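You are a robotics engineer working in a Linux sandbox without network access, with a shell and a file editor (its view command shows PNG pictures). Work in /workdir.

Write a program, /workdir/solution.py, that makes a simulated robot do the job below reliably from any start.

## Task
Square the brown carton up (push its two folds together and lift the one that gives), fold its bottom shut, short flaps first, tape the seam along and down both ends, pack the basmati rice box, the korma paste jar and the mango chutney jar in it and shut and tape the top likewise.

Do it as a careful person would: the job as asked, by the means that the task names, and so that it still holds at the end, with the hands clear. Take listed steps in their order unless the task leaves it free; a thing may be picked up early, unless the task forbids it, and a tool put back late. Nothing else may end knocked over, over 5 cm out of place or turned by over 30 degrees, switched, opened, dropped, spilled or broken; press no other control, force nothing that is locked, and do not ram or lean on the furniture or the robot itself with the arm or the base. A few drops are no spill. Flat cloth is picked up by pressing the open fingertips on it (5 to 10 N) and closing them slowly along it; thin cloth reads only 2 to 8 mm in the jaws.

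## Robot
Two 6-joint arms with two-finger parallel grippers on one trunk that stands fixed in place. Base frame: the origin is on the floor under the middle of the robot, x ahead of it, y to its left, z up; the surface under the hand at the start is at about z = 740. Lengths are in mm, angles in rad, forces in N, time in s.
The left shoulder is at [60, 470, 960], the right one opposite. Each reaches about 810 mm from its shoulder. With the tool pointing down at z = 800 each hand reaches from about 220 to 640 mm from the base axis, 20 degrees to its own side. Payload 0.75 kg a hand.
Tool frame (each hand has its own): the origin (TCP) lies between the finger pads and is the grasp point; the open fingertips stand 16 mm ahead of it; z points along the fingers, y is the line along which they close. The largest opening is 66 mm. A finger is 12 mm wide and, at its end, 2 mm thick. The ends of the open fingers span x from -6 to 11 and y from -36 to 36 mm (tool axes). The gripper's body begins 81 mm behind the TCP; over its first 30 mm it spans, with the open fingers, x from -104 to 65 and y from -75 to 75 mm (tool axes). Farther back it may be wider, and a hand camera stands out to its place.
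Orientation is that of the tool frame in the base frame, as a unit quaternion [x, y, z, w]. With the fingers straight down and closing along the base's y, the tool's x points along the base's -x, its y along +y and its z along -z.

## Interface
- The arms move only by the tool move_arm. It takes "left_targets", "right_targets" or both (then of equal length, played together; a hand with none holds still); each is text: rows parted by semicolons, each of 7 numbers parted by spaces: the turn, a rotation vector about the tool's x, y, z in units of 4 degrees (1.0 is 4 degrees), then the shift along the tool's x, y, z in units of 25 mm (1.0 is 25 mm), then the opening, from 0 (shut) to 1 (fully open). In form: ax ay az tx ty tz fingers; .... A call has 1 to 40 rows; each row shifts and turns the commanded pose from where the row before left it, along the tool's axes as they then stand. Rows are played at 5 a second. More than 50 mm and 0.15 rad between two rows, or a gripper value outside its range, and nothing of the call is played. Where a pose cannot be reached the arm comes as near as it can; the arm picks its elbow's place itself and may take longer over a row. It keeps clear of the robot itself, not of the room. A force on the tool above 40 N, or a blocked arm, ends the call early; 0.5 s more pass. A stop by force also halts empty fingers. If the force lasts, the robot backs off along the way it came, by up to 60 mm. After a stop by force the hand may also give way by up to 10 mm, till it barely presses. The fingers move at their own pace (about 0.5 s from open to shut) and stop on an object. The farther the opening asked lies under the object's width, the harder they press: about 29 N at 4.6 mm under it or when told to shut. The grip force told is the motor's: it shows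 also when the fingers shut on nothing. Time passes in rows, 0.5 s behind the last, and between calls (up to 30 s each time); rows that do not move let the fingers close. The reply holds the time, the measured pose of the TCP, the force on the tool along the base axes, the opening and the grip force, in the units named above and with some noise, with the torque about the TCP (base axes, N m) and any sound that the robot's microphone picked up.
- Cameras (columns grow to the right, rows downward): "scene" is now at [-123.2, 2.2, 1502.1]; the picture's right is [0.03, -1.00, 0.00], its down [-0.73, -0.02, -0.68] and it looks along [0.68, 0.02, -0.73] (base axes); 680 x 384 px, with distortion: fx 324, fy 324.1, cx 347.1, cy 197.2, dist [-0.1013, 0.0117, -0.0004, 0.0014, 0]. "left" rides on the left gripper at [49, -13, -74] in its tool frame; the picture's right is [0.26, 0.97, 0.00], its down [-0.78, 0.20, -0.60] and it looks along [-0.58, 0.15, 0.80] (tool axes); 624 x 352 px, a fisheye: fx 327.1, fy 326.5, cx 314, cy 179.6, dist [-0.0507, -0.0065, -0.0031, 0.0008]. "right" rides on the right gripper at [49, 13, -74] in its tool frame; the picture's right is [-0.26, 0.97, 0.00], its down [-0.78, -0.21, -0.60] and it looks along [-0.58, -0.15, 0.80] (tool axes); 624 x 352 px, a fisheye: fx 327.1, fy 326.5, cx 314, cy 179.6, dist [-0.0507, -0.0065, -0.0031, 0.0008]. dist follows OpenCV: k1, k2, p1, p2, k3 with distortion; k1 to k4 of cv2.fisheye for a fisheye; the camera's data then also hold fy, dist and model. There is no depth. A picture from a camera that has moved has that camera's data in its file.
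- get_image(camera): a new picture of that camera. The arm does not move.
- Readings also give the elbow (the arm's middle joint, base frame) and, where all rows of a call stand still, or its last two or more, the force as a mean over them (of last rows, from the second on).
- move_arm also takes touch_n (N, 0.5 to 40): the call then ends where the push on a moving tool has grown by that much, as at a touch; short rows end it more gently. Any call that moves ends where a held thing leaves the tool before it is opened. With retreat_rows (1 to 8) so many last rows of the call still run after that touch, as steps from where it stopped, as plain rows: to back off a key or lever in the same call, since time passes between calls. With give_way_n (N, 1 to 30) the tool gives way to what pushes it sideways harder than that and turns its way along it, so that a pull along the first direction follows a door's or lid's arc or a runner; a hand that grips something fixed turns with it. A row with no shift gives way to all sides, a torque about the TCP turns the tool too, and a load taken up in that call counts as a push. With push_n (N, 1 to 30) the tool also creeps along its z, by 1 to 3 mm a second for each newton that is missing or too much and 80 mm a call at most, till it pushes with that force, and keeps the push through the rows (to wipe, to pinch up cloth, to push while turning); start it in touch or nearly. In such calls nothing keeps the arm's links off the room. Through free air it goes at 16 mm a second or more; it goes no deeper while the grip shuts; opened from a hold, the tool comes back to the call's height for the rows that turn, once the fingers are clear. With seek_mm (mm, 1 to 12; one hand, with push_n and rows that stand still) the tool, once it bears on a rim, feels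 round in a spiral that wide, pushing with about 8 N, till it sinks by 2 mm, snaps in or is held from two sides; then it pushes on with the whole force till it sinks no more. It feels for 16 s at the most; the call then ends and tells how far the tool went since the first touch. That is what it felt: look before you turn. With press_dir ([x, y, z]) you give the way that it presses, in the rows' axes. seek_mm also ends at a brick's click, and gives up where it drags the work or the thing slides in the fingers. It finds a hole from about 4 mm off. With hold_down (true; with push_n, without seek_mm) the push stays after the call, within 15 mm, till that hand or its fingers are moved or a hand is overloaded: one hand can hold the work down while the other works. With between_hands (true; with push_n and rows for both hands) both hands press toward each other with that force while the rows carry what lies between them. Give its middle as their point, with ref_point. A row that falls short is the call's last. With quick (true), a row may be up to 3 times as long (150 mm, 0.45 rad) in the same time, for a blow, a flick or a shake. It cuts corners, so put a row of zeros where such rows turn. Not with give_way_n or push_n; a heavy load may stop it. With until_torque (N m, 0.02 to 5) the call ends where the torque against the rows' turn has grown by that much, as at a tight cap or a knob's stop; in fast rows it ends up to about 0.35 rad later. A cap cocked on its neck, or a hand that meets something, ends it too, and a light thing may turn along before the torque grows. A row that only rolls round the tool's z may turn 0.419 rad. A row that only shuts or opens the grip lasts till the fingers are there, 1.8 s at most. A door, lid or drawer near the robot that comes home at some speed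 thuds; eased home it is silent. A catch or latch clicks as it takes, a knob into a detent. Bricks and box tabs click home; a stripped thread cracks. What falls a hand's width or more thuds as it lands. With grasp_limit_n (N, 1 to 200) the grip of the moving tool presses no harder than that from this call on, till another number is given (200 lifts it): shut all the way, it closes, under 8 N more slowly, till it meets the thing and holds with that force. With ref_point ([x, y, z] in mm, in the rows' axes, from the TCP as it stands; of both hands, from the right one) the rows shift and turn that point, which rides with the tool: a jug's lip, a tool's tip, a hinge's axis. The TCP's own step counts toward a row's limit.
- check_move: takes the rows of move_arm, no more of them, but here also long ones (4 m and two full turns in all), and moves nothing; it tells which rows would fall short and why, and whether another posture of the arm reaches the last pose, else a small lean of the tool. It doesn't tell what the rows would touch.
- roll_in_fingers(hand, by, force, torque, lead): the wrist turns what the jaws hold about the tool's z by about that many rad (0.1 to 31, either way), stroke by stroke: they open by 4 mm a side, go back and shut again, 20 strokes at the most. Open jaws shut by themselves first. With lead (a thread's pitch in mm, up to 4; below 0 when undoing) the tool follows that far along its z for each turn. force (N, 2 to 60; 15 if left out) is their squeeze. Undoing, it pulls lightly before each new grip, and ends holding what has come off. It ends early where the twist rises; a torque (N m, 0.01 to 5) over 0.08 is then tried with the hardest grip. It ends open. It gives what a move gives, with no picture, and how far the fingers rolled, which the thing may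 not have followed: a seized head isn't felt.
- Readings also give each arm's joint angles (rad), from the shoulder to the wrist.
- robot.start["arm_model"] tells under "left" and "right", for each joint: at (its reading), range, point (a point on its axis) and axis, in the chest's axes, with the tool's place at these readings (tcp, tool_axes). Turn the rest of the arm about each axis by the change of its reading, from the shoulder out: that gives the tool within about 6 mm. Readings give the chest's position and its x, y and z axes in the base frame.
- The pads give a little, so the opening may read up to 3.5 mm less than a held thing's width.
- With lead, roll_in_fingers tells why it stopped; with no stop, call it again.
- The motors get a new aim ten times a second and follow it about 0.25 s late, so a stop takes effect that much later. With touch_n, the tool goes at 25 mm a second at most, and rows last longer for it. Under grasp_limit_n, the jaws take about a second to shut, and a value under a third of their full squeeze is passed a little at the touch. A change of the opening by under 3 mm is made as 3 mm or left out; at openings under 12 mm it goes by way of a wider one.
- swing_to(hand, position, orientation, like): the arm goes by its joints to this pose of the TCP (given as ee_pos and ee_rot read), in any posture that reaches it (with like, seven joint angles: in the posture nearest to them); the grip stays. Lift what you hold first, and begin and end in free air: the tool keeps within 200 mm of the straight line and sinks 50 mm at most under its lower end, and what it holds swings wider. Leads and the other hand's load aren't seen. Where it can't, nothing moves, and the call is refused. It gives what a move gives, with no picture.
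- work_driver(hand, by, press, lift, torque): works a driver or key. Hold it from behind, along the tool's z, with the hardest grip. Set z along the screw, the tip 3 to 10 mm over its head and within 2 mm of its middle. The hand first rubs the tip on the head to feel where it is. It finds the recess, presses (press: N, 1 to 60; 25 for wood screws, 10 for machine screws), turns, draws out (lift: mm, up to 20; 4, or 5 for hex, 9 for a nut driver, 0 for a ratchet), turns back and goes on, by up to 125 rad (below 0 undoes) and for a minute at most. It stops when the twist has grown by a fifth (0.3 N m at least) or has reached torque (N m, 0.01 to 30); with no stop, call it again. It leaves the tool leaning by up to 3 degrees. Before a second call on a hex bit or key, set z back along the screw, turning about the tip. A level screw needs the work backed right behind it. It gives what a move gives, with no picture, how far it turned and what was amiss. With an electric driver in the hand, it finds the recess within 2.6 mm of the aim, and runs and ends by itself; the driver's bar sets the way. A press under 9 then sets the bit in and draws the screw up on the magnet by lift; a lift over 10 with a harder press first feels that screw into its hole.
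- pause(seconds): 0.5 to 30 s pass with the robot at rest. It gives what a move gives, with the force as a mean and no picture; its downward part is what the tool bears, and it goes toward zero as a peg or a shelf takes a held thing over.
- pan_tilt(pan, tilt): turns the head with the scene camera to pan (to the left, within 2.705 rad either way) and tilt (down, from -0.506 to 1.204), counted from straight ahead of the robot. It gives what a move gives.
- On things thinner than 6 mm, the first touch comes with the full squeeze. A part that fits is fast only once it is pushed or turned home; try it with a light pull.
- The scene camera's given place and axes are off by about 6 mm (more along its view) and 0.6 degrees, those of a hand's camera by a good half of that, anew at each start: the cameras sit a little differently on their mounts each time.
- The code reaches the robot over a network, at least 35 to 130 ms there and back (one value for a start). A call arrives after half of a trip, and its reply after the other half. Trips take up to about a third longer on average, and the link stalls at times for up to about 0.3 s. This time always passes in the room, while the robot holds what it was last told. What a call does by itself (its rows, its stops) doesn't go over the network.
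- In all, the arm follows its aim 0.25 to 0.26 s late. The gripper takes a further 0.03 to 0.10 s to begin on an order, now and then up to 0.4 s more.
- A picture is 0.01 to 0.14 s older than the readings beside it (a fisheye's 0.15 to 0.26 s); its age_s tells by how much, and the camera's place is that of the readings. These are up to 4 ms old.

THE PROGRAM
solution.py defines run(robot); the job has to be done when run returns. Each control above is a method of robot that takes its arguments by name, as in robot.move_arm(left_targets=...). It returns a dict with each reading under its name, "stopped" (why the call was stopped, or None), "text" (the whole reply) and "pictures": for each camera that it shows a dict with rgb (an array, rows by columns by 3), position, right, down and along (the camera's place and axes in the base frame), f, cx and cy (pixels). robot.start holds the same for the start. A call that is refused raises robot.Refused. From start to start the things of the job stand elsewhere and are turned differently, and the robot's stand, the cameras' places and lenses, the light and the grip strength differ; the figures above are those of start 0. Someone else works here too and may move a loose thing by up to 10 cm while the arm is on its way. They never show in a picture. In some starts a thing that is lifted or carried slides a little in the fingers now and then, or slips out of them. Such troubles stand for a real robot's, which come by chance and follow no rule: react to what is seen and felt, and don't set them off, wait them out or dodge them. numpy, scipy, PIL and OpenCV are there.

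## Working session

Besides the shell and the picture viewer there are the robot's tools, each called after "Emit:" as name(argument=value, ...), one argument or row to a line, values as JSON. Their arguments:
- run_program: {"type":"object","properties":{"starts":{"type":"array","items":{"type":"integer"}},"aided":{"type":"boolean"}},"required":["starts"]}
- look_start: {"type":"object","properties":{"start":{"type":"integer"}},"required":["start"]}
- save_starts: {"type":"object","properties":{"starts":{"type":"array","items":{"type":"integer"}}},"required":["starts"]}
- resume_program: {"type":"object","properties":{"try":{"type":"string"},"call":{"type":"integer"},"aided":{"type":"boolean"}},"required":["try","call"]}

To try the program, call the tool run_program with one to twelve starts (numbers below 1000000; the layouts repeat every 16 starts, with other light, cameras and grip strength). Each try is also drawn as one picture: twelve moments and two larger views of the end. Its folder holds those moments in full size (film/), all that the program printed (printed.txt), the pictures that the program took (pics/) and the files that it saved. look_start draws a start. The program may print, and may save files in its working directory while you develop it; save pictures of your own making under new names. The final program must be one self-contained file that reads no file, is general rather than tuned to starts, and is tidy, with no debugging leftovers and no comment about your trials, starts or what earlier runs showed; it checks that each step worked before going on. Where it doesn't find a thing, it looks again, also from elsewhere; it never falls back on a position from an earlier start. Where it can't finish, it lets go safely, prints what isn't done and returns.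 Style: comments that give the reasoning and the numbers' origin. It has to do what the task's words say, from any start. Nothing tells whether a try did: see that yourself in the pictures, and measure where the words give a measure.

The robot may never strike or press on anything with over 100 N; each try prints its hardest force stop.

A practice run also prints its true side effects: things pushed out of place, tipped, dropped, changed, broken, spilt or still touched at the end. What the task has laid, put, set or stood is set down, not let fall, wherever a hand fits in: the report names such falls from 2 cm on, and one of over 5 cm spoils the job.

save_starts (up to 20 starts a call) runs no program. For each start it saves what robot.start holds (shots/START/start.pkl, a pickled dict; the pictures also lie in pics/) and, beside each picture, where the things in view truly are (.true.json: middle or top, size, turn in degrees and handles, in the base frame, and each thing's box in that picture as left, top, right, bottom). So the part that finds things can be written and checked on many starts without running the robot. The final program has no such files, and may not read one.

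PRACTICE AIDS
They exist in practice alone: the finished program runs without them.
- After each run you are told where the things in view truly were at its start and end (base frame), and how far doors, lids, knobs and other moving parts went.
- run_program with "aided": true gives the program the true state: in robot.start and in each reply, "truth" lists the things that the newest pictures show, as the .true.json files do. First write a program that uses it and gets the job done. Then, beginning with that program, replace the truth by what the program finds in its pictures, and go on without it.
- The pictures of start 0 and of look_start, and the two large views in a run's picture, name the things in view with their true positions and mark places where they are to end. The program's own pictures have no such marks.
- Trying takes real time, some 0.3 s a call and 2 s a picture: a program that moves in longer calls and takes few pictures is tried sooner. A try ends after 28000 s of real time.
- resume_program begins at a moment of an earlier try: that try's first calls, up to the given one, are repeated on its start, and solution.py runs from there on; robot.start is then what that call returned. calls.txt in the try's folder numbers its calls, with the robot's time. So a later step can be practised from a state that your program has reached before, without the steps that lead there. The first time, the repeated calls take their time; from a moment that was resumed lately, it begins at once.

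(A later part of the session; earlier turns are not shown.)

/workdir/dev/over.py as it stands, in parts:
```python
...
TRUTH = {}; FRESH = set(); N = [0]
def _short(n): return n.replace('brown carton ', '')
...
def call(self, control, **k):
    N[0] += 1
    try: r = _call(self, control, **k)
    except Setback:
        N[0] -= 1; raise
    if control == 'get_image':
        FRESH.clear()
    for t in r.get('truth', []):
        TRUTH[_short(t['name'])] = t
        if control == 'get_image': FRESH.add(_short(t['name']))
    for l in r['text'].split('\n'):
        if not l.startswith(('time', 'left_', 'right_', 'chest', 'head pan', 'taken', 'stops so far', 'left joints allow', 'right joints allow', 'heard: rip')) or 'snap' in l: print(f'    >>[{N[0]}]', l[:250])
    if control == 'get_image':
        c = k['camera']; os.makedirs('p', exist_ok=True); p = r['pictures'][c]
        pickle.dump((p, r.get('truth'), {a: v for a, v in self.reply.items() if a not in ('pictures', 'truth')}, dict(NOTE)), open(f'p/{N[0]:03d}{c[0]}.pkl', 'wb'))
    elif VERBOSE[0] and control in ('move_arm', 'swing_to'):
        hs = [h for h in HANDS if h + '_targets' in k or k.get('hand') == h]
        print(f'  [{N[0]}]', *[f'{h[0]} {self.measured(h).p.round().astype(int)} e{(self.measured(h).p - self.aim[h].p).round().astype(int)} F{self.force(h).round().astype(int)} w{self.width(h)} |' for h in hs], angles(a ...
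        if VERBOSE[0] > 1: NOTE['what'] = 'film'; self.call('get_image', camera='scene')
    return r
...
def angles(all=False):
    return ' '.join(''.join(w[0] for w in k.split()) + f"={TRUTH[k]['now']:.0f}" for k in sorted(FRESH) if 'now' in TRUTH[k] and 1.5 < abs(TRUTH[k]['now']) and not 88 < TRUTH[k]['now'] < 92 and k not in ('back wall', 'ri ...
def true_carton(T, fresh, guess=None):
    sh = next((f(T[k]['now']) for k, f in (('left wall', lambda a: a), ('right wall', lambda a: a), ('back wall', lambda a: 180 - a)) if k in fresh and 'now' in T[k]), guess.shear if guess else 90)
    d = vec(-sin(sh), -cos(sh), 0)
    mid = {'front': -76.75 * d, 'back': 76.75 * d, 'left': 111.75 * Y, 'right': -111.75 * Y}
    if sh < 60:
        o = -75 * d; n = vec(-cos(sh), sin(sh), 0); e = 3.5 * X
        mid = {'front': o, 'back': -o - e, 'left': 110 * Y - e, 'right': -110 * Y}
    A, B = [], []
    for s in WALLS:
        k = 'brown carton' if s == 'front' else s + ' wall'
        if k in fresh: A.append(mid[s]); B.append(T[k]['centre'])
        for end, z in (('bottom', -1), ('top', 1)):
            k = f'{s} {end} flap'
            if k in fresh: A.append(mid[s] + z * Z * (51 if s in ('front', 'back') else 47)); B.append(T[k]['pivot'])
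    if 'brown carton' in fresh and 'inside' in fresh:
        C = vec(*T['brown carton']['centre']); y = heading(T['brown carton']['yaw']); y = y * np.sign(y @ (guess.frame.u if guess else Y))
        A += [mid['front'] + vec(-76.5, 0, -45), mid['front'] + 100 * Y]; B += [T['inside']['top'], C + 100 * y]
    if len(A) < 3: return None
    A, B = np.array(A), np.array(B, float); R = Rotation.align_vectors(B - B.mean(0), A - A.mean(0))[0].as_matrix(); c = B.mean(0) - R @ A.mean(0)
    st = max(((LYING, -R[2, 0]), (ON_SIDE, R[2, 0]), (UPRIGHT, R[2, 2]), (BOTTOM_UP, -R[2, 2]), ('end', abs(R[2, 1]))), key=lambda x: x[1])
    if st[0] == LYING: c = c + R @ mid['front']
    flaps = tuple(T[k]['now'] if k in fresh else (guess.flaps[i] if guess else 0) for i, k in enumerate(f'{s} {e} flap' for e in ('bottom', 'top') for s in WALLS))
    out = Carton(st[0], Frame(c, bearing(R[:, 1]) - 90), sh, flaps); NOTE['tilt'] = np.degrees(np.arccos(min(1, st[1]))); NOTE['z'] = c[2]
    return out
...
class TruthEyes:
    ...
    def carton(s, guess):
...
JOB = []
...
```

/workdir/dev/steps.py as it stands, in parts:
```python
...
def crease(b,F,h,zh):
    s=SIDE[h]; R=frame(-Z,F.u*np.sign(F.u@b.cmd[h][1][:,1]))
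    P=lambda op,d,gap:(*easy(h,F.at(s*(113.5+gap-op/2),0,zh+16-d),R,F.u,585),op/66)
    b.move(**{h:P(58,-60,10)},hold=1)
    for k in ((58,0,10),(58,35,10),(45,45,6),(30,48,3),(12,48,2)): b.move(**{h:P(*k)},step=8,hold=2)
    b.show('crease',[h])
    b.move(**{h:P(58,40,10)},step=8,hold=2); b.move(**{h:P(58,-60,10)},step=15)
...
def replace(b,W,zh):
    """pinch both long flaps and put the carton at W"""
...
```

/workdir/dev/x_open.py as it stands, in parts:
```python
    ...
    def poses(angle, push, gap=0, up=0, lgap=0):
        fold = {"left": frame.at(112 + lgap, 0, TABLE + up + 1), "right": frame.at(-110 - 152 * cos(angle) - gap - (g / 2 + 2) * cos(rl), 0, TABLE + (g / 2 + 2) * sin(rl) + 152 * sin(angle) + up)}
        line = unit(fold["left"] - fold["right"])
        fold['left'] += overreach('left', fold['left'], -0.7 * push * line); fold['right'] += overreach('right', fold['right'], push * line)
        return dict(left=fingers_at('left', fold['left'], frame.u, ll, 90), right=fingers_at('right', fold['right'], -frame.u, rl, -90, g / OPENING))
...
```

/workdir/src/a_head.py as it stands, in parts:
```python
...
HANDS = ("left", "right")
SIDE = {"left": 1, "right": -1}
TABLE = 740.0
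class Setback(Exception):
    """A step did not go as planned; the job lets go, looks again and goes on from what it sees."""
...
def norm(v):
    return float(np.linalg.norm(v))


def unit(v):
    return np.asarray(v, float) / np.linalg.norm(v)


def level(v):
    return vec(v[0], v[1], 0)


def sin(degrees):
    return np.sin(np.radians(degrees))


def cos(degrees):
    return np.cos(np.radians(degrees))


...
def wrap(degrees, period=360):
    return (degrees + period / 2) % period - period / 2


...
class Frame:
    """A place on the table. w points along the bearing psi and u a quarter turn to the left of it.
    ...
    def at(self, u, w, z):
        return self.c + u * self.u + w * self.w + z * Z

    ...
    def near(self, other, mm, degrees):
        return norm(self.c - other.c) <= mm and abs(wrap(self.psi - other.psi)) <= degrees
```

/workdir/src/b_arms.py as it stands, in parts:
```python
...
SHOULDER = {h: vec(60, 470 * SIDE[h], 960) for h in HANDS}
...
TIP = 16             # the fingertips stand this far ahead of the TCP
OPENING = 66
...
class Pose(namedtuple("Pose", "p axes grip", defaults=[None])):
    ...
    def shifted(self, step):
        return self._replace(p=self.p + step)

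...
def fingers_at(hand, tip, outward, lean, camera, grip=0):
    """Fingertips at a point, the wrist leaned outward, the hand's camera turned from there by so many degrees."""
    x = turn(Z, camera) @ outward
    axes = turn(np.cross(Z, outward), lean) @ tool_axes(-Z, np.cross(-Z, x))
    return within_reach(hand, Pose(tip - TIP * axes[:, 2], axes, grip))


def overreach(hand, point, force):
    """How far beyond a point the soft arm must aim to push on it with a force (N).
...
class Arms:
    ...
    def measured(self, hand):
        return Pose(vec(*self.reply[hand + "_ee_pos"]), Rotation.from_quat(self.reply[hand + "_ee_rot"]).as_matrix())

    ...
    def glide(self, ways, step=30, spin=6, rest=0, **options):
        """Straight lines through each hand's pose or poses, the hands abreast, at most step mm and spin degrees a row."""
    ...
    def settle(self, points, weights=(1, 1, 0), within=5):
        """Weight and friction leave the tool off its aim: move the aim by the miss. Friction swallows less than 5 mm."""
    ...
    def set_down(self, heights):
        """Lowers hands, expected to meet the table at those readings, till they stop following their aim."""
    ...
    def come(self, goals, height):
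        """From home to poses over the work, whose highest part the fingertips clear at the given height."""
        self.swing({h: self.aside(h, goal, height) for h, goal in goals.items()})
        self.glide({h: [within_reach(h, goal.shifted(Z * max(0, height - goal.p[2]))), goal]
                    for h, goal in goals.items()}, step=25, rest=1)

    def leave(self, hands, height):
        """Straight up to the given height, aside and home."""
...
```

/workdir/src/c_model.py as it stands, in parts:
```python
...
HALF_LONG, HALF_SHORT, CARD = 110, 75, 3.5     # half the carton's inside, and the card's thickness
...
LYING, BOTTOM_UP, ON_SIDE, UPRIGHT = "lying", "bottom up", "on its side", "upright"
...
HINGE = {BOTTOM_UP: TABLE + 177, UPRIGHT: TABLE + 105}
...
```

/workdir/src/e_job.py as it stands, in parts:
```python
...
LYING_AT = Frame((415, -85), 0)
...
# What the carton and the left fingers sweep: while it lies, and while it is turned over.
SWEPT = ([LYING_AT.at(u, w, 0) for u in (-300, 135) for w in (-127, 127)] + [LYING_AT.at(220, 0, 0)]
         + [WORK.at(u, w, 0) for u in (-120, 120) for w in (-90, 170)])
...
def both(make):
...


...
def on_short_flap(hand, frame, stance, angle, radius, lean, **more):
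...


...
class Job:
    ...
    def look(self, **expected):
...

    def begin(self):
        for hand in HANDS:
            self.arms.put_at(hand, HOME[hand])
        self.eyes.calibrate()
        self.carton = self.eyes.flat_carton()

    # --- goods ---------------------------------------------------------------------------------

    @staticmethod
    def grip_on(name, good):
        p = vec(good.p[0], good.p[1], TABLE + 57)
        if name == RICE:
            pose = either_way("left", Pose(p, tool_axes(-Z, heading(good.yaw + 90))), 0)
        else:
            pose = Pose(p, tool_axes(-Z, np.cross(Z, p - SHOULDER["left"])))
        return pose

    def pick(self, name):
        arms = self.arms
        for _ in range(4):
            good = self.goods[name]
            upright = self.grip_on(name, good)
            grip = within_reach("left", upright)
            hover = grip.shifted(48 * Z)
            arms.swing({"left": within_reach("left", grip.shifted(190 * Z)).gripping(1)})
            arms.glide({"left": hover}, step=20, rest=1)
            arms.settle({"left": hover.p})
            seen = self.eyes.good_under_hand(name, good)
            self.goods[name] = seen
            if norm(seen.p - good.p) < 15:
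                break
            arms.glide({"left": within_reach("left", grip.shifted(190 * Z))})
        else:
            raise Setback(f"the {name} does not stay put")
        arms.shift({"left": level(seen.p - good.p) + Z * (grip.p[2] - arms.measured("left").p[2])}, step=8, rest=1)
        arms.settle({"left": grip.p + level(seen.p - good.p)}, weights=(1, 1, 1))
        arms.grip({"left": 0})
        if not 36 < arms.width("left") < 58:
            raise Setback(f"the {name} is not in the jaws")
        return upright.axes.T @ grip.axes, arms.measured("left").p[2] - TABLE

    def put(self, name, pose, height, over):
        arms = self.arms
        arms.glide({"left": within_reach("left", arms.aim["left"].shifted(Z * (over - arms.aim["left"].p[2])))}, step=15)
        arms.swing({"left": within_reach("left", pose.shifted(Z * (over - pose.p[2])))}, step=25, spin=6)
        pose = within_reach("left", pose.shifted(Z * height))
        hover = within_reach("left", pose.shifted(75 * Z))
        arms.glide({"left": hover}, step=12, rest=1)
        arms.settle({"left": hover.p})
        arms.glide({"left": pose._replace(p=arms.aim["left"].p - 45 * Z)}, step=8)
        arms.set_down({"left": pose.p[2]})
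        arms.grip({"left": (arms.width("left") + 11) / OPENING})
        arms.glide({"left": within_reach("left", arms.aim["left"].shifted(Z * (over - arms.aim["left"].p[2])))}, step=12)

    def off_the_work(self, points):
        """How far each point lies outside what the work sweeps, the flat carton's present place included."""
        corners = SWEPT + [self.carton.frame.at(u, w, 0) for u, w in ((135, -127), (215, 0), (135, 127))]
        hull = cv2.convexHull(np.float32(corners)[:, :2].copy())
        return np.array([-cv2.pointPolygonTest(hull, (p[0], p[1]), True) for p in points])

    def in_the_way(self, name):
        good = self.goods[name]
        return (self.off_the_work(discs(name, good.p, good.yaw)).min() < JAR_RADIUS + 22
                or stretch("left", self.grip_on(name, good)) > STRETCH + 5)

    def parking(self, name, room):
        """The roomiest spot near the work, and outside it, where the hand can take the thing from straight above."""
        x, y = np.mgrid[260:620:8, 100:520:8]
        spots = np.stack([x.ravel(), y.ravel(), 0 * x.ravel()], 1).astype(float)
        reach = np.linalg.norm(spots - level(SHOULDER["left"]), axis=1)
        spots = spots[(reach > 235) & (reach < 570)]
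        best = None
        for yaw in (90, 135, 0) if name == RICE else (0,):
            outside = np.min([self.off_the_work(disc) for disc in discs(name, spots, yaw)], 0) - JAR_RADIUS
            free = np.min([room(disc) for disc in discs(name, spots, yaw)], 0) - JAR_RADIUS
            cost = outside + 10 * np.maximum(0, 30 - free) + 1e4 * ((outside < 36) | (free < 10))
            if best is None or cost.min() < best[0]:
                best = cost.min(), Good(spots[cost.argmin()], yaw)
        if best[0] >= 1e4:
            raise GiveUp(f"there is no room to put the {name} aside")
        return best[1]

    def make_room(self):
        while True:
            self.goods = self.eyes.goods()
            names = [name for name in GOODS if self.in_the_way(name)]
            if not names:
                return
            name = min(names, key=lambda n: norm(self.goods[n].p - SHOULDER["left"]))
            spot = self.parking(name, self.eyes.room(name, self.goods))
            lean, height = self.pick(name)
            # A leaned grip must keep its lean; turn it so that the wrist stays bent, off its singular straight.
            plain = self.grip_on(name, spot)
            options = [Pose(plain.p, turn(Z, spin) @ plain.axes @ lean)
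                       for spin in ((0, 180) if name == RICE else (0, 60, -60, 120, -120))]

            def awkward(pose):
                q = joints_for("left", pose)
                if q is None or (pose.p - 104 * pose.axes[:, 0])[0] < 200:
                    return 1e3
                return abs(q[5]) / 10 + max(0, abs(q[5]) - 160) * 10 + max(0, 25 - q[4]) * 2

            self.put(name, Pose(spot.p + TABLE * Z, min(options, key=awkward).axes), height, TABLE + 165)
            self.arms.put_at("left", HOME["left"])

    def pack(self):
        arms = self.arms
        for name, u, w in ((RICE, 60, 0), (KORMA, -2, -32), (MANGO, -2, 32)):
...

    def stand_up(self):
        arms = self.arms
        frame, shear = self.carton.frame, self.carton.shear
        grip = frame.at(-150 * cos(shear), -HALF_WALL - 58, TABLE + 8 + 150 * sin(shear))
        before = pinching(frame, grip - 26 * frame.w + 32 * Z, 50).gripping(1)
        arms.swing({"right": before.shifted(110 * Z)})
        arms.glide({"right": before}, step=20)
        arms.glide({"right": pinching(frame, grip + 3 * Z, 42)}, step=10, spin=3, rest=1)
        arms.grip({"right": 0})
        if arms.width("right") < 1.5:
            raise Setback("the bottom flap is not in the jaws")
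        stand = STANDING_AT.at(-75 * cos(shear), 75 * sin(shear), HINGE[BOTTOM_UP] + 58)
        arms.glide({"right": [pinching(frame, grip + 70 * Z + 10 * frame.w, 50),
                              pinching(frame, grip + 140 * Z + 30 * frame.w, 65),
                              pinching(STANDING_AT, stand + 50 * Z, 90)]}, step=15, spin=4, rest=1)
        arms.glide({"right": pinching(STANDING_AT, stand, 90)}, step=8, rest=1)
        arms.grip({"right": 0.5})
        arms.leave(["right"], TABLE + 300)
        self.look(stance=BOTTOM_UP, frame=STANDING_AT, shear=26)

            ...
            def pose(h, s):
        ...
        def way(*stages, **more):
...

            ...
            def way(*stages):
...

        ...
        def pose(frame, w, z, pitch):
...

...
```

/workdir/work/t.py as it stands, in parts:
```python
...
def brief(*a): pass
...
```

```bash
cd /workdir && python3 - <<'EOF'
import re
s=open('src/e_job.py').read()
a=s.index("    @staticmethod\n    def at_folds("); b=s.index("    def stand_up(self):")
new='''    @staticmethod
    def at_folds(frame, shear=0, push=0, gap=0, up=0, jaws=0):
        """Fingertips at the lying carton's folds, pushing them together with so many N.

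        The left tip is leaned till only its edge touches, about as high as that fold's crease.
        The right hand is leaned as far as the tape gun beside it allows. With its jaws apart,
        its outer finger stands on the table and its inner finger is the one that pushes.
        """
        inner = (jaws / 2 + 2) * (frame.u * cos(25) + Z * sin(25))
        fold = {"left": frame.at(112 + gap, 0, TABLE + 1 + up),
                "right": frame.at(-110 - 152 * cos(shear) - gap, 0, TABLE + 152 * sin(shear) + up)
                + 2 * inner[2] * Z - inner}
        line = unit(fold["left"] - fold["right"])
        return lambda hand: fingers_at(
            hand, fold[hand] + overreach(hand, fold[hand], (-0.7 if hand == "left" else 1) * push * line),
            SIDE[hand] * frame.u, *((37, 90) if hand == "left" else (25, -90, jaws / OPENING)))._replace()

    def land_at_folds(self, frame, hands, jaws=0):
        """Feels for the table beside the folds; gives what to add to each hand's poses to be level with it."""
        arms = self.arms
        hover, beside = (self.at_folds(frame, gap=15, up=up, jaws=jaws) for up in (30, 0))
        arms.come({h: hover(h) for h in hands}, TABLE + 160)
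        arms.settle({h: hover(h).p for h in hands})
        arms.set_down({h: beside(h).p[2] + 2 for h in hands})
        return {h: Z * (arms.measured(h).p[2] - beside(h).p[2]) for h in hands}

    def through(self, offsets, *ways, **options):
        self.arms.glide({h: [way(h).shifted(offset) for way in ways] for h, offset in offsets.items()}, **options)

    def fetch(self):
        """Slides the flat carton to where both hands work well; never to the right, where the tape gun lies."""
        frame = self.look()
        place = Frame((LYING_AT.c[0], max(LYING_AT.c[1], frame.c[1])), 0)
        met = frame
        while norm(level(met.at(HALF_LONG, 0, 0) - SHOULDER["left"])) > 650:
            met = Frame(met.at(5, 0, 0), met.psi)
        if not met.near(frame, 10, 1):
            place, push, hands = Frame(met.at(15, 0, 0), met.psi), 0, ["right"]
        elif not frame.near(place, 20, 7):
            push, hands = 8, HANDS
        else:
            return True
        skim = {h: offset + 5 * Z for h, offset in self.land_at_folds(frame, hands).items()}
        halfway = Frame((frame.c + place.c) / 2, (frame.psi + place.psi) / 2)
        self.through(skim, self.at_folds(frame, gap=15), self.at_folds(frame),
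                     *[self.at_folds(stage, push=push) for stage in (frame, halfway, place)], step=8, spin=2, rest=1)
        self.through(skim, self.at_folds(place), self.at_folds(place, gap=18, up=10), step=10)
        self.arms.leave(hands, TABLE + 160)
        self.carton = self.carton._replace(frame=place)

    def fetch_all(self):
        for _ in range(4):
            if self.fetch():
                return

    def open_up(self, jaws=16.5):
        """Flat, the walls are a toggle only 3 mm off its dead point, which gives only to a push right at the creases.

        The right crease is 8.7 mm high: jaws 16.5 mm apart and leaned by 25 degrees put the inner tip there.
        """
        arms, frame = self.arms, self.carton.frame
        offsets = self.land_at_folds(frame, HANDS, jaws)
        # The left tip stays where it is, pressed on the table, and the right one slides the carton up to it.
        offsets["left"] -= 2 * Z
        offsets["right"] += 3 * Z
        frame = Frame(frame.at(15, 0, 0), frame.psi)

        def stage(shear, push=0, **more):
            return self.at_folds(frame, shear, push, jaws=jaws, **more)

        def span():
            left, right = (pose.p + TIP * pose.axes[:, 2] for pose in map(arms.measured, HANDS))
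            return norm(left - right)

        self.through(offsets, stage(0), stage(0, 12), step=7, rest=1)
        for hand in HANDS:
            offsets[hand] += frame.u * (frame.u @ (arms.measured(hand).p - stage(0)(hand).p))
        self.through(offsets, stage(0, 21), step=7, rest=1)
        flat = span()
        self.through(offsets, stage(10, 21), step=6, rest=3)
        self.through(offsets, stage(20, 20), stage(36, 14), step=6, rest=2)
        print("span", flat, span())
        # Opened by 30 degrees, the folds are 12 mm nearer to each other.
        if not 7 < flat - span() < 45:
            self.through(offsets, stage(15, 8), stage(-2, 5), stage(0, gap=20), step=7)
            raise Setback("the flat carton does not open")
        self.through(offsets, stage(48, 9), stage(62, 7), stage(75, 7), stage(90, 7), step=8, spin=3, rest=2)
        self.through(offsets, stage(60, 3), stage(35), stage(35, gap=25, up=15), step=12, spin=4)
        arms.leave(HANDS, TABLE + 200)
        self.look(frame=frame, shear=32)

'''
new=new.replace("(25, -90, jaws / OPENING)))._replace()","(25, -90, jaws / OPENING)))")
s=s[:a]+new+s[b:]
s=s.replace("[LYING_AT.at(220, 0, 0)]","[LYING_AT.at(240, 0, 0)]").replace("((135, -127), (215, 0), (135, 127))","((135, -127), (235, 0), (135, 127))")
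open('src/e_job.py','w').write(s)
EOF
./bld last=6 from=091_start2@101 loud=3:1,4:1,5:1
```

```text
(no output)
```

Emit:
resume_program(
  try="091_start2",
  call=101,
  aided=true,
)

```text
start 2: the program ran to its end; ended at 252 s after 51 calls; force stops 1, the hardest at 40 N; side effects: kit carton left bottom is still touched; kit carton right bottom is still touched; picture: runs/093_start2/film.png
truly, at the start (base frame, mm): brown carton middle [401.0, -248.0, 742.0], turned -102.0 degrees; basmati rice box middle [400.0, 42.0, 773.0], turned 103.0 degrees; brown carton inside top [357.0, -239.0, 818.0], turned -102.0 degrees; korma paste jar middle [312.0, 194.0, 773.0], turned 125.0 degrees; mango chutney jar middle [545.0, 93.0, 773.0], turned -130.0 degrees; lid middle [312.0, 194.0, 802.0], turned 125.0 degrees; brown carton left bottom flap middle [325.0, -196.0, 748.0], turned to 0.0 degrees (shut 90.0, open 0.0); brown carton front bottom flap middle [314.0, -229.0, 742.0], turned to 0.0 degrees (shut 90.0, open 0.0); brown carton left wall middle [408.0, -214.0, 748.0], turned to 2.0 degrees (shut 90.0, open 0.0); gold star middle [395.0, 245.0, 777.0], turned -90.0 degrees; brown carton back bottom flap middle [282.0, -376.0, 751.0], turned to 0.0 degrees (shut 90.0, open 0.0); lid middle [545.0, 93.0, 802.0], turned -130.0 degrees; brown carton left top flap middle [491.0, -232.0, 748.0], turned to 0.0 degrees (shut 90.0, open 0.0); brown carton front top flap middle [487.0, -267.0, 742.0], turned to 0.0 degrees (shut 90.0, open 0.0); brown carton back wall middle [369.0, -395.0, 751.0], turned to 178.0 degrees (shut 90.0, open 0.0); wooden bead middle [330.0, 306.0, 752.0], turned 90.0 degrees
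truly, at the end (base frame, mm): brown carton middle [287.0, -137.0, 866.0], turned -26.0 degrees; basmati rice box middle [510.0, 183.0, 773.0], turned -178.0 degrees; brown carton inside top [321.0, -68.0, 911.0], turned -26.0 degrees; korma paste jar middle [302.0, 217.0, 773.0], turned 122.0 degrees; mango chutney jar middle [261.0, 296.0, 773.0], turned -139.0 degrees; brown carton right bottom flap middle [404.0, -104.0, 929.0], turned to 65.1 degrees (shut 90.0, open 0.0); brown carton left bottom flap middle [260.0, -45.0, 929.0], turned to 65.9 degrees (shut 90.0, open 0.0); brown carton left wall middle [232.0, -25.0, 866.0], turned to 80.2 degrees (shut 90.0, open 0.0); brown carton right wall middle [432.0, -124.0, 866.0], turned to 80.2 degrees (shut 90.0, open 0.0); brown carton back bottom flap middle [382.0, -2.0, 954.0], turned to -17.4 degrees (shut 90.0, open 0.0); brown carton front bottom flap middle [282.0, -148.0, 953.0], turned to -18.2 degrees (shut 90.0, open 0.0); brown carton back wall middle [377.0, -12.0, 866.0], turned to 99.8 degrees (shut 90.0, open 0.0); brown carton left top flap middle [231.0, -24.0, 782.0], turned to -1.4 degrees (shut 90.0, open 0.0); brown carton right top flap middle [433.0, -125.0, 782.0], turned to -1.4 degrees (shut 90.0, open 0.0); brown carton back top flap middle [376.0, -14.0, 778.0], turned to 2.6 degrees (shut 90.0, open 0.0); brown carton front top flap middle [287.0, -137.0, 778.0], turned to 0.2 degrees (shut 90.0, open 0.0)
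truly, parts that move: brown carton left bottom flap turns from 90 (shut) to 0 (open) degrees: 0 at the start, 0 to 65.9 on the way, 65.9 at the end; brown carton front bottom flap turns from 90 (shut) to 0 (open) degrees: 0 at the start, -18.3 to 0.2 on the way, -18.2 at the end; brown carton left wall turns from 90 (shut) to 0 (open) degrees: 2 at the start, 2 to 135 on the way, 80.2 at the end; brown carton back bottom flap turns from 90 (shut) to 0 (open) degrees: 0 at the start, -23.3 to 0 on the way, -17.4 at the end; brown carton left top flap turns from 90 (shut) to 0 (open) degrees: 0 at the start, -1.6 to 0 on the way, -1.4 at the end; brown carton front top flap turns from 90 (shut) to 0 (open) degrees: 0 at the start, -3.4 to 5.5 on the way, 0.2 at the end; brown carton back wall turns from 90 (shut) to 0 (open) degrees: 178 at the start, 45 to 178 on the way, 99.8 at the end; brown carton right bottom flap turns from 90 (shut) to 0 (open) degrees: -0 at the start, -4.1 to 65.2 on the way, 65.1 at the end
```

```bash
cd /workdir && ./rr 200
```

```text
#### 093_start2
== 3 open_up @101 t=150 real 1
  [102] l [351 134 898] e[-4  1 -2] F[-1  1  4] w0.0 | r [ 306 -408  902] e[ 0 -1  2] F[2 0 5] w15.8 | 
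  [103] l [424  51 777] e[-3  0 -6] F[-3  1  5] w0.0 | r [ 412 -378  788] e[ 0  0 -1] F[ 1 -1  4] w15.8 | 
  [104] l [424  47 775] e[-3 -3  3] F[-4  1 13] w0.0 | r [ 411 -378  768] e[-1  0 -3] F[0 0 4] w15.8 | 
  [105] l [424  46 774] e[-2 -5  7] F[-7  4 19] w0.0 | r [ 411 -378  766] e[-1  0 -2] F[1 0 4] w15.8 | 
  [106] l [423  50 759] e[-4 -1 -5] F[0 0 5] w0.0 | r [ 411 -379  762] e[-1  0 -2] F[1 0 4] w15.8 | 
  [107] l [422  51 754] e[-5  0 -5] F[-2  2  4] w0.0 | r [ 411 -379  757] e[-1  0 -2] F[1 0 3] w15.8 | 
  [108] l [422  51 754] e[-4  0 -2] F[-6  7 12] w0.0 | r [ 410 -379  755] e[-1  0  0] F[2 0 9] w15.8 | 
  [109] r [ 411 -379  755] e[-1  0  4] F[-6 -3 20] w15.1 | 
  [110] l [426  48 753] e[17 15  2] F[ 0 12 14] w0.0 | r [ 410 -345  754] e[  3 -19  -3] F[  0 -12  10] w14.4 | 
  [111] l [428  47 753] e[32 30  1] F[-1 21 21] w0.0 | r [ 410 -345  754] e[  9 -40  -3] F[ -3 -24  15] w13.7 | 
  [112] l [428  47 754] e[32 30  0] F[-2 20 19] w0.0 | r [ 411 -344  771] e[ 10 -41 -12] F[  5 -19  -6] w13.7 | 
  [113] l [428  48 754] e[21 19 -2] F[-3 13 12] w0.0 | r [ 412 -319  836] e[  7 -29  -8] F[ -1 -14   1] w14.8 | 
span 376.42108193902845 360.4980202584329
  [114] l [427  49 754] e[ 9 10 -2] F[-5  7  7] w0.0 | r [ 420 -200  897] e[  9 -18  -8] F[ -7 -10   1] w15.1 | 
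  [115] l [420  69 754] e[ -8  -5 -13] F[ 7 -8 -4] w0.0 | r [ 410 -342  850] e[ -3   1 -10] F[ 8  2 -4] w15.8 | 
  [116] l [352 153 928] e[ -1  -1 -12] F[10 -7 -2] w0.0 | r [ 309 -380  936] e[ 0  0 -4] F[ 8  0 -1] w15.8 | 
  [117] l [ 302  468 1056] e[-51 314 116] F[ 6 -1  2] w0.0 | 
  [118] r [ 299 -469 1052] e[-11 -89 112] F[ 1  0 -5] w15.8 | 
   [120] lying [427.9 -72.8] psi -4.4 sh 32 flaps [0 0 0 0 0 0 0 0] tilt 3 z 744 
== 4 stand_up @120 t=187 real 68
  [121] r [ 282 -192  967] e[-2 -3 -2] F[0 1 4] w65.9 | 
  [122] r [ 282 -191  859] e[-2 -2  0] F[-1  1  4] w65.9 | 
  [123] r [ 307 -191  829] e[-3  0 -2] F[0 1 4] w65.9 | 
  [124] r [ 309 -193  829] e[-1 -2 -1] F[1 1 1] w3.6 | bbf=-23
  [125] r [ 390 -116 1017] e[-2 -2 -8] F[-10 -10  -5] w2.5 | bbf=-10
  [126] r [ 394 -112  979] e[3 1 4] F[ 7  7 16] w2.5 | bbf=-6
  [127] r [ 392 -114  971] e[ 0  0 -4] F[0 1 4] w33.5 | bbf=-6
  [128] r [ 317 -192 1031] e[ 0  2 -9] F[7 8 4] w33.5 | bbf=-6
  [129] r [ 302 -469 1057] e[ -14 -275   17] F[7 0 1] w33.5 | bbf=-6
   [131] bottom up [351.4 -21.9] psi 1.2 sh 26 flaps [0 0 0 0 0 0 0 0] tilt 0 z 866 
== 5 square @131 t=209 real 107
  [132] l [ 282  180 1016] e[ 0  5 -4] F[-5  7 -2] w49.0 | r [ 284 -221 1015] e[ 2 -6 -5] F[-5 -5 -2] w49.3 | 
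  [133] l [ 350   91 1012] e[ 1  3 -8] F[-9 11 -6] w49.0 | r [ 353 -136 1015] e[-1 -4 -5] F[-8 -8 -4] w49.3 | 
  [134] l [350  91 971] e[ 1  3 -4] F[ 1 -1  3] w49.0 | r [ 355 -132  973] e[ 1 -1 -2] F[1 1 4] w49.3 | 
  [135] l [351  91 969] e[ 2  3 -6] F[ 1 -2  1] w2.5 | r [ 354 -131  972] e[ 0  1 -3] F[5 4 7] w2.5 | 
  [136] l [344  55 971] e[-8 -5 -4] F[-6  6  0] w2.5 | r [ 348 -156  972] e[-4  4 -3] F[0 3 1] w2.5 | rbf=-4
  [137] l [301  47 968] e[ 7  2 -7] F[  8 -10   7] w2.2 | r [ 396 -148  972] e[-4 -1 -3] F[-9 -9  0] w2.5 | rbf=-4
  [138] l [249   7 969] e[ 0  1 -6] F[-5 12 -3] w2.2 | r [ 437 -115  971] e[ 2 -5 -4] F[-10 -11   1] w2.5 | rbf=-3
   [139] bottom up [343.3 -49. ] psi 51.9 sh 98 flaps [ 2 -3  0 -6 -1 -1 -3  3] tilt 0 z 867 
  [140] l [241  -6 969] e[-1  1 -6] F[-7 14 -3] w2.2 | r [ 442 -109  971] e[ 2 -6 -4] F[-10 -11   0] w2.5 | bbf=-6 btf=2 ftf=-2 lbf=2 lw=97 rbf=-3
   [141] bottom up [342.  -52.5] psi 57.9 sh 97 flaps [ 2 -3  0 -6 -1 -1 -2  2] tilt 0 z 867 
  [142] l [241  -6 969] e[-1  1 -6] F[ 1 -3  2] w39.2 | r [ 439 -106  967] e[ 0 -3 -8] F[-8 -9 -3] w39.2 | bbf=-6
  [143] l [ 241   -5 1014] e[-1  2 -9] F[-6 15 -5] w39.2 | r [ 439 -104 1015] e[-1 -1 -8] F[-13 -12  -6] w39.2 | bbf=-6
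  [144] l [ 203   93 1014] e[ 1 -2 -9] F[  5 -12   2] w39.2 | r [ 362 -180 1012] e[  1  -1 -11] F[9 8 2] w39.2 | bbf=-6
  [145] l [ 302  469 1057] e[ 99 373  34] F[8 0 2] w39.2 | bbf=-6
  [146] r [ 302 -469 1056] e[ -59 -290   33] F[6 0 2] w39.2 | bbf=-6
   [147] bottom up [324.2 -64.6] psi 65.2 sh 97 flaps [ 2 -3  0 -6 -1 -1 -2  2] tilt 0 z 866 
== 6 fold_short_bottom @147 t=239 real 172
   [148] bottom up [324.2 -64.6] psi 65.2 sh 97 flaps [ 2 -3  0 -6 -1 -1 -2  2] tilt 0 z 866 
    >>[151] stopped in row 24 (left hand): the force on the tool passed its limit at 40 N (the readings are from after the stop); the commanded pose is now the measured one
    arms.glide(way(*self.FOLD_IN, *self.CREASE), step=7, spin=4, rest=3)
<run_path>.Setback: stopped in row 24 (left hand): the force on the tool passed its limit at 40 N (the readings are from after the stop); the commanded pose is now the measured one
```

```bash
cd /workdir && ls runs/093_start2 runs/093_start2/p runs/093_start2/film | head -60; tail -8 runs/093_start2/calls.txt | cut -c1-300
```

```text
runs/093_start2:
calls.txt
film
film.png
log.txt
p
pics
printed.txt
solution.py
state

runs/093_start2/film:
00_151s.png
01_159s.png
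02_169s.png
03_187s.png
04_201s.png
05_209s.png
06_224s.png
07_228s.png
08_230s.png
09_239s.png
10_252s.png
11_252s.png

runs/093_start2/p:
119.true
119s.pkl
120r.pkl
130.true
130s.pkl
131r.pkl
139.true
139s.pkl
141.true
141s.pkl
147.true
147s.pkl
148.true
148s.pkl
152s.pkl
145 237.5 s swing_to
146 239.1 s swing_to
147 239.1 s get_image
148 239.2 s get_image
149 244.3 s move_arm
150 246.4 s move_arm
151 251.6 s move_arm
152 251.7 s get_image
```

View /workdir/runs/093_start2/film.png

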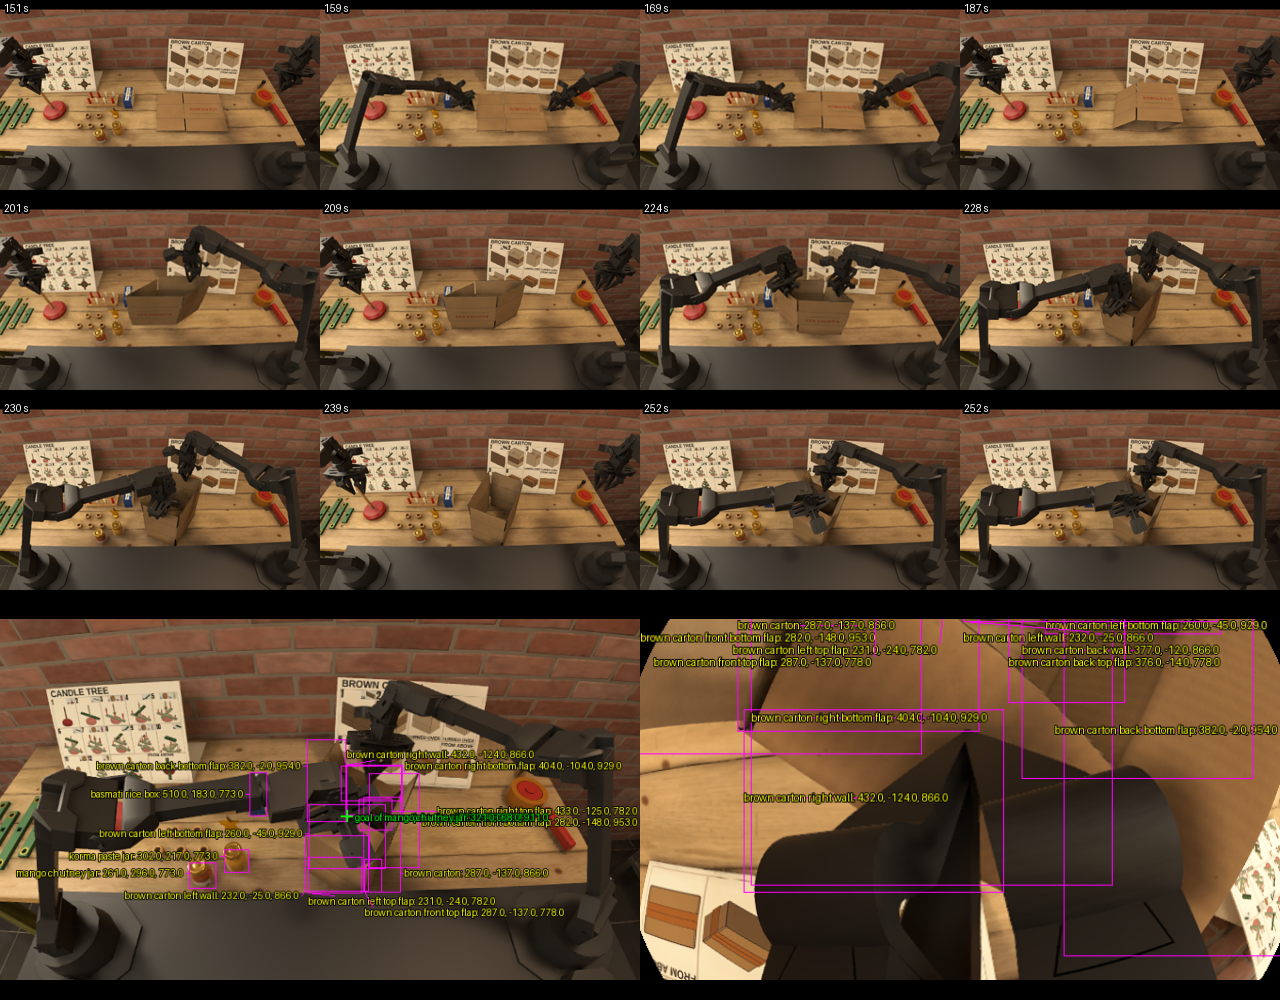

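```bash
cd /workdir && grep -n "^def " dev/steps.py | head -80; cat work/dry2.py
```

```text
6:def tframe(b,near=45):
12:def look(b,tag=''):
14:def pick_twist(h,p,R,want,flip=False):
16:def gotos(b,floor=800,flip={},**goals):
19:def easy(h,p,R,axis=None,L=578):
27:def both(f): return {h:f(h,SIDE[h]) for h in HANDS}
28:def square(b,W):
40:def short_pose(b,F,h,zh,a,out=0,up=0,r=58):
43:def fold_short(b,F,zh,top=125):
48:def crease(b,F,h,zh):
55:def long_pose(F,h,zh,a,out=0,up=0,r=60,u0=10):
59:def fold_long(b,F,zh):
65:def leaning(d,deg,y=None):
70:def gun_pose(F,u,z,phi,w=0,sag=0):
73:def true_roller(b,F):
77:def calib(b,F):
79:def gun_true(b,F):
85:def settle(b,h,goal=None,tol=2.5,tries=3,mask=None,gain=1.0):
92:def roller(b,F): return (b.pos('right')+b.ori('right')@RO-F.c)@np.column_stack([F.u,F.w,Z])
93:def hold_seam(b,F,zt):
97:def take_gun(b,F):
114:def hold_side(b,F,zt):
118:def nudge(b,F,du=0,dw=0,dz=0,dphi=0,push=None,step=5,hold=0,yaw=0,N=4,turn=3):
123:def place(b,F,u,z,tries=2):
127:def tape1(b,F,zt):
139:def tape2(b,F,zt):
152:def replace(b,W,zh):
163:def poke_pose(F,h,zh,u,z,lean):
166:def fold_short2(b,F,zh):
170:def fold_short2(b,F,zh):
179:def flip_pose(F,h,z,lean,th,gap=0,g=0):
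183:def put_gun(b):
187:def tilt_of(b):
190:def flip(b,F):
203:def pinch_pose(F,w,z,pitch,beta=-30,u=0,flip=False):
206:def splay_pose(F,h,d,half,zh,a,r=56,inn=0,up=0,lean=12):
209:def steer(b,W,zh):
220:def poke(F,h,d,zh,x,z,lean,tw=45,side=0):
223:def splay(b,F,d,half,zh,top,tw,lean=14):
230:def pick(b,name,R,z=797):
235:def put(b,name,p,R,floor=747,zg=797):
241:def arc(half,a,r,lean): return half-r*sd(a)+6*cd(a),r*cd(a)+6*sd(a),lean
242:def close_top(b,F):
"""kinematic dry run of the built solution.py: no physics, the eyes see what is expected"""
import sys,pickle,glob,json,os,numpy as np
os.makedirs('/tmp/dry',exist_ok=True); os.chdir('/tmp/dry')
exec(open('/workdir/solution.py').read())
def dry(n):
    start=pickle.load(open(f'/workdir/shots/{n}/start.pkl','rb'))
    for f in glob.glob(f'/workdir/shots/{n}/pics/*.true.json'):
        for t in json.load(open(f))['things']: TRUTH[_short(t['name'])]=t; FRESH.add(_short(t['name']))
    class R: pass
    r=R(); r.start=start
    Arms.call=lambda s,c,**k:dict(stopped=None,text='')
    Arms.measured=lambda s,h:s.aim[h]._replace(grip=None) if hasattr(s,'aim') else HOME[h]
    Arms.set_down=lambda s,H:s.shift({h:Z*(z-4-s.aim[h].p[2]) for h,z in H.items()})
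    Arms.width=lambda s,h:45 if h=='left' else 22
    job=Job(r); e=job.eyes=TruthEyes(job.arms); flat=true_carton(TRUTH,FRESH); t=TRUTH['inside']; flat=Carton(LYING,Frame(vec(*t['top'])+45*heading(t['yaw']+90),t['yaw']+90),2,(0,)*8)
    e.flat_carton=lambda:flat; e.carton=lambda g:g; e.good_under_hand=lambda n,g:g; e.roller=lambda g:g
    e.gun=lambda:Frame(flat.frame.c+vec(5,-410,0),10); g0=e.goods(); e.goods=lambda:dict(g0)
    pk=job.parking
    def parking(nm,room):
        r=g0[nm]=pk(nm,room); out.append(f'{nm[0]}{r.p[:2]}{r.yaw}'); return r
    job.parking=parking; out=[]
    for s in Job.STEPS:
        try: getattr(job,s)()
        except (Setback,GiveUp) as x:
            tb=[l for l in traceback.format_exc().splitlines() if 'line' in l and 'File' in l]; print(n,s,x,[l.split('line ')[1] for l in tb[1:]])
            job.arms.aim={h:HOME[h].gripping(0) for h in HANDS}
    print(n,*out)
for n in (map(int,sys.argv[1:]) if sys.argv[1:] else range(16)): TRUTH.clear(); FRESH.clear(); dry(n)
```

```bash
cd /workdir && sed -n 1,65p dev/steps.py; sed -n 150,178p dev/steps.py
```

```text
SIDE={'left':1,'right':-1}
class Frame:
    def __init__(s,c,psi): s.c=V(c[0],c[1],0); s.psi=psi; s.u=V(-sd(psi),cd(psi),0); s.w=V(cd(psi),sd(psi),0)
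    def at(s,u,w,z): return s.c+s.u*u+s.w*w+Z*z
    def __repr__(s): return f'c{s.c[:2]} psi{s.psi:.1f}'
def tframe(b,near=45):
    T=b.T; l=np.array(T['left wall']['centre']); r=np.array(T['right wall']['centre']); d=l-r
    psi=np.degrees(np.arctan2(-d[0],d[1])); psi=(psi-near+90)%180-90+near
    t=T['inside']; p2=(t['yaw']+90-near+90)%180-90+near
    if 'left wall' in b.fresh and 'right wall' in b.fresh: return Frame((l+r)/2,psi)
    return Frame(t['top'],p2)
def look(b,tag=''):
    b.pic('scene'); F=tframe(b); print('  ',tag,F,b.angles()); return F
def pick_twist(h,p,R,want,flip=False):
    return min((R,R@rot(Z,180)),key=lambda Q:abs(ik(h,p,Q,flip)[0][5]-want))
def gotos(b,floor=800,flip={},**goals):
    P={h:jposes(h,[qnow(b,h),ik(h,np.asarray(g[0],float),g[1],flip.get(h,False))[0]],g[2] if len(g)>2 else b.cmd[h][2]) for h,g in goals.items()}
    n=max(map(len,P.values())); return b.play({h:p+p[-1:]*(n-len(p)) for h,p in P.items()},check=False)
def easy(h,p,R,axis=None,L=578):
    S=V(60,470*SIDE[h],960)
    if axis is None: axis=np.cross(-R[:,2],S-p)
    far=lambda Q:np.linalg.norm(p-HAND*Q[:,2]-S)
    for a in range(0,60):
        Q=min((rot(axis,a)@R,rot(axis,-a)@R),key=far)
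        if far(Q)<=L: break
    return p,Q
def both(f): return {h:f(h,SIDE[h]) for h in HANDS}
def square(b,W):
    T=b.T; b.pic('scene'); th=T['left wall']['now']; C0=V(352,-50,0)
    for h in ('right','left'):
        f=T[h+' bottom flap']; a=unit(np.array(f['axis'])*[1,1,0]); G=np.array(f['pivot'])+62*Z
        R=pick_twist(h,G,frame(-Z,np.cross(Z,a)),60)
        gotos(b,**{h:(G+45*Z,R,.6)}); b.move(**{h:(G,)},step=10,hold=1); b.move(**{h:(None,None,0)},hold=4)
        if h=='right': b.move(right=(C0-110*Y+G[2]*Z,),step=10,hold=1); b.pic('scene')
    b.show('pinched'); F=tframe(b,0); th=T['left wall']['now']+F.psi; R0={h:b.cmd[h][1] for h in HANDS}; z=b.cmd['left'][0][2]
    def go(psi,shear):
        G=Frame(C0+(W.c-C0)*psi/W.psi,psi); b.move(**both(lambda h,s:(G.at(110*s,0,z),rot(Z,psi+shear-th)@R0[h])),turn=4,step=12,hold=1); b.show((psi,shear))
    go(0,90); go(0,135); go(W.psi/2,135-W.psi/2); go(W.psi,92)
    b.move(**both(lambda h,s:(None,None,.6)),hold=3); b.move(**both(lambda h,s:easy(h,b.cmd[h][0]+45*Z,b.cmd[h][1],b.cmd[h][1][:,1])),step=12,hold=1)
def short_pose(b,F,h,zh,a,out=0,up=0,r=58):
    s=SIDE[h]; L=25 if s>0 else 10; R=frame(-Z*cd(L)-s*F.u*sd(L),F.u*np.sign(F.u@b.cmd[h][1][:,1])); R=R if s>0 else rot(F.u,-18)@R
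    return tcp(F.at(s*(110-r*sd(a)+5*cd(a)+out),0,zh+r*cd(a)+5*sd(a)+up),R),R,0
def fold_short(b,F,zh,top=125):
    for k in (dict(a=0,out=25,up=40),dict(a=0,out=25)): b.move(**both(lambda h,s:short_pose(b,F,h,zh,**k)),hold=1)
    for a in list(range(20,top,20))+[top]: b.move(**both(lambda h,s:short_pose(b,F,h,zh,a)),step=8)
    b.show('short')
    b.move(**both(lambda h,s:short_pose(b,F,h,zh,90,0,70)),step=10,hold=1)
def crease(b,F,h,zh):
    s=SIDE[h]; R=frame(-Z,F.u*np.sign(F.u@b.cmd[h][1][:,1]))
    P=lambda op,d,gap:(*easy(h,F.at(s*(113.5+gap-op/2),0,zh+16-d),R,F.u,585),op/66)
    b.move(**{h:P(58,-60,10)},hold=1)
    for k in ((58,0,10),(58,35,10),(45,45,6),(30,48,3),(12,48,2)): b.move(**{h:P(*k)},step=8,hold=2)
    b.show('crease',[h])
    b.move(**{h:P(58,40,10)},step=8,hold=2); b.move(**{h:P(58,-60,10)},step=15)
def long_pose(F,h,zh,a,out=0,up=0,r=60,u0=10):
    s=SIDE[h]; lean=s*unit(F.u+F.w*.8); R=frame(-Z*cd(30)-lean*sd(30),np.cross(Z,lean))
    if R[:,0]@lean>0: R=R@rot(Z,180)
    return tcp(F.at(s*u0,s*(75-r*sd(a)+6*cd(a)+out),zh+r*cd(a)+6*sd(a)+up),R),R,0
def fold_long(b,F,zh):
    gotos(b,**both(lambda h,s:long_pose(F,h,zh,0,25,50))); b.move(**both(lambda h,s:long_pose(F,h,zh,0,25)),hold=1)
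    for a in (0,20,40,60,75,90,100): b.move(**both(lambda h,s:long_pose(F,h,zh,a)),step=8)
    b.show('long'); b.pic('scene'); b.call('pause',seconds=10); b.save()
    b.move(**both(lambda h,s:long_pose(F,h,zh,50,0,30)),step=10); b.move(**both(lambda h,s:long_pose(F,h,zh,0,0,50)))

def leaning(d,deg,y=None):
    b.move(right=(b.cmd['right'][0]+70*Z-40*F.u,rot(F.w,25)@b.cmd['right'][1]),turn=3,hold=1)

def replace(b,W,zh):
    """pinch both long flaps and put the carton at W"""
    F=look(b,'replace'); z=zh+58
    def pose(F,h,s,up,g):
        R=frame(-Z*cd(20)-s*F.u*sd(20),F.w*np.sign(F.w@b.cmd[h][1][:,1]))
        return F.at(s*85,s*76.5,z+up),R,g
    gotos(b,**both(lambda h,s:pose(F,h,s,50,.6))); b.move(**both(lambda h,s:pose(F,h,s,0,.6)),step=10,hold=1)
    b.move(**both(lambda h,s:(None,None,0)),hold=4); G=F
    for _ in range(2):
        F=look(b,'pinched'); G=Frame(G.c+W.c-F.c,G.psi+W.psi-F.psi); b.move(**both(lambda h,s:pose(G,h,s,0,0)),step=8,turn=3,hold=1)
    b.move(**both(lambda h,s:(None,None,.6)),hold=3); b.move(**both(lambda h,s:(b.cmd[h][0]+50*Z,)),step=12,hold=1)
def poke_pose(F,h,zh,u,z,lean):
    s=SIDE[h]; x=rot(Z,45)@(-s*F.u); R=rot(F.w,-s*lean)@frame(-Z,np.cross(-Z,x))
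    return (*easy(h,tcp(F.at(s*u,0,zh+z),R),R,L=585),0)
def fold_short2(b,F,zh):
    gotos(b,**both(lambda h,s:poke_pose(F,h,zh,140,100,10)))
    for k in ((140,50,10),(75,45,20),(62,0,20),(72,-28,12),(103,-35,0),(75,-20,10),(75,95,15)):
        b.move(**both(lambda h,s:poke_pose(F,h,zh,*k)),step=8,turn=4,hold=2 if k[0]==103 else 0); b.pic('scene'); b.show(k); print('      ',tframe(b))
def fold_short2(b,F,zh):
    arc=lambda a,r,lean:(110-r*sd(a)+6*cd(a),r*cd(a)+6*sd(a),lean)
    gotos(b,**both(lambda h,s:poke_pose(F,h,zh,140,105,15)))
    go=lambda k,hold=0:b.move(**both(lambda h,s:poke_pose(F,h,zh,*k)),step=8,turn=4,hold=hold)
    go((140,64,20))
    for k in ((20,64,20),(45,62,20),(70,60,20),(95,58,20),(120,55,14),(145,50,6),(165,46,0),(190,46,0)):
        go(arc(*k),2 if k[0]==190 else 0)
        if k[0] in (45,95,145,190): b.pic('scene'); b.show(k); print('      ',tframe(b))
    for k in (arc(150,46,4),arc(115,50,12),(65,30,15),(75,95,15)): go(k)
```

```bash
cd /workdir && python3 - <<'EOF'
s=open('dev/over.py').read()
s=s.replace("""    if control == 'get_image':
        FRESH.clear()
    for t in r.get('truth', []):
        TRUTH[_short(t['name'])] = t
        if control == 'get_image': FRESH.add(_short(t['name']))""","""    if control in ('get_image', 'move_arm') and r.get('truth'): FRESH.clear()
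    for t in r.get('truth', []):
        TRUTH[_short(t['name'])] = t
        if control in ('get_image', 'move_arm'): FRESH.add(_short(t['name']))""")
s=s.replace("for h in hs], angles(all=True))","for h in hs], brief() if control == 'move_arm' else '')")
s=s.replace("def true_carton(","""def brief():
    try: c = true_carton(TRUTH, FRESH, JOB[0].carton)
    except Exception: c = None
    return (f"({c.frame.c[0]:.0f},{c.frame.c[1]:.0f}) {wrap(c.frame.psi):.0f} t{NOTE['tilt']:.0f} " if c else '') + angles()
def true_carton(""")
open('dev/over.py','w').write(s)
EOF
cat > dev/x1.py <<'EOF'

def fold_short_bottom(self):
    arms, frame = self.arms, self.look()
    def way(*stages, **more):
        return both(lambda h, s: [on_short_flap(h, frame, BOTTOM_UP, *stage, **more) for stage in stages])
    arms.come({h: poses[0] for h, poses in way((0, 64, 20), gap=30).items()}, HINGE[BOTTOM_UP] + 115)
    for st in self.FOLD_IN + self.CREASE + self.BACK_OUT: arms.glide(way(st), step=7, spin=4)
    arms.leave(HANDS, HINGE[BOTTOM_UP] + 105)
    self.look(flaps=(90, 90, 0, 0, 0, 0, 0, 0))
Job.fold_short_bottom = fold_short_bottom
EOF
./bld last=7 from=093_start2@131 loud=5:1,6:1,7:1 x=dev/x1.py
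```

```text
(no output)
```

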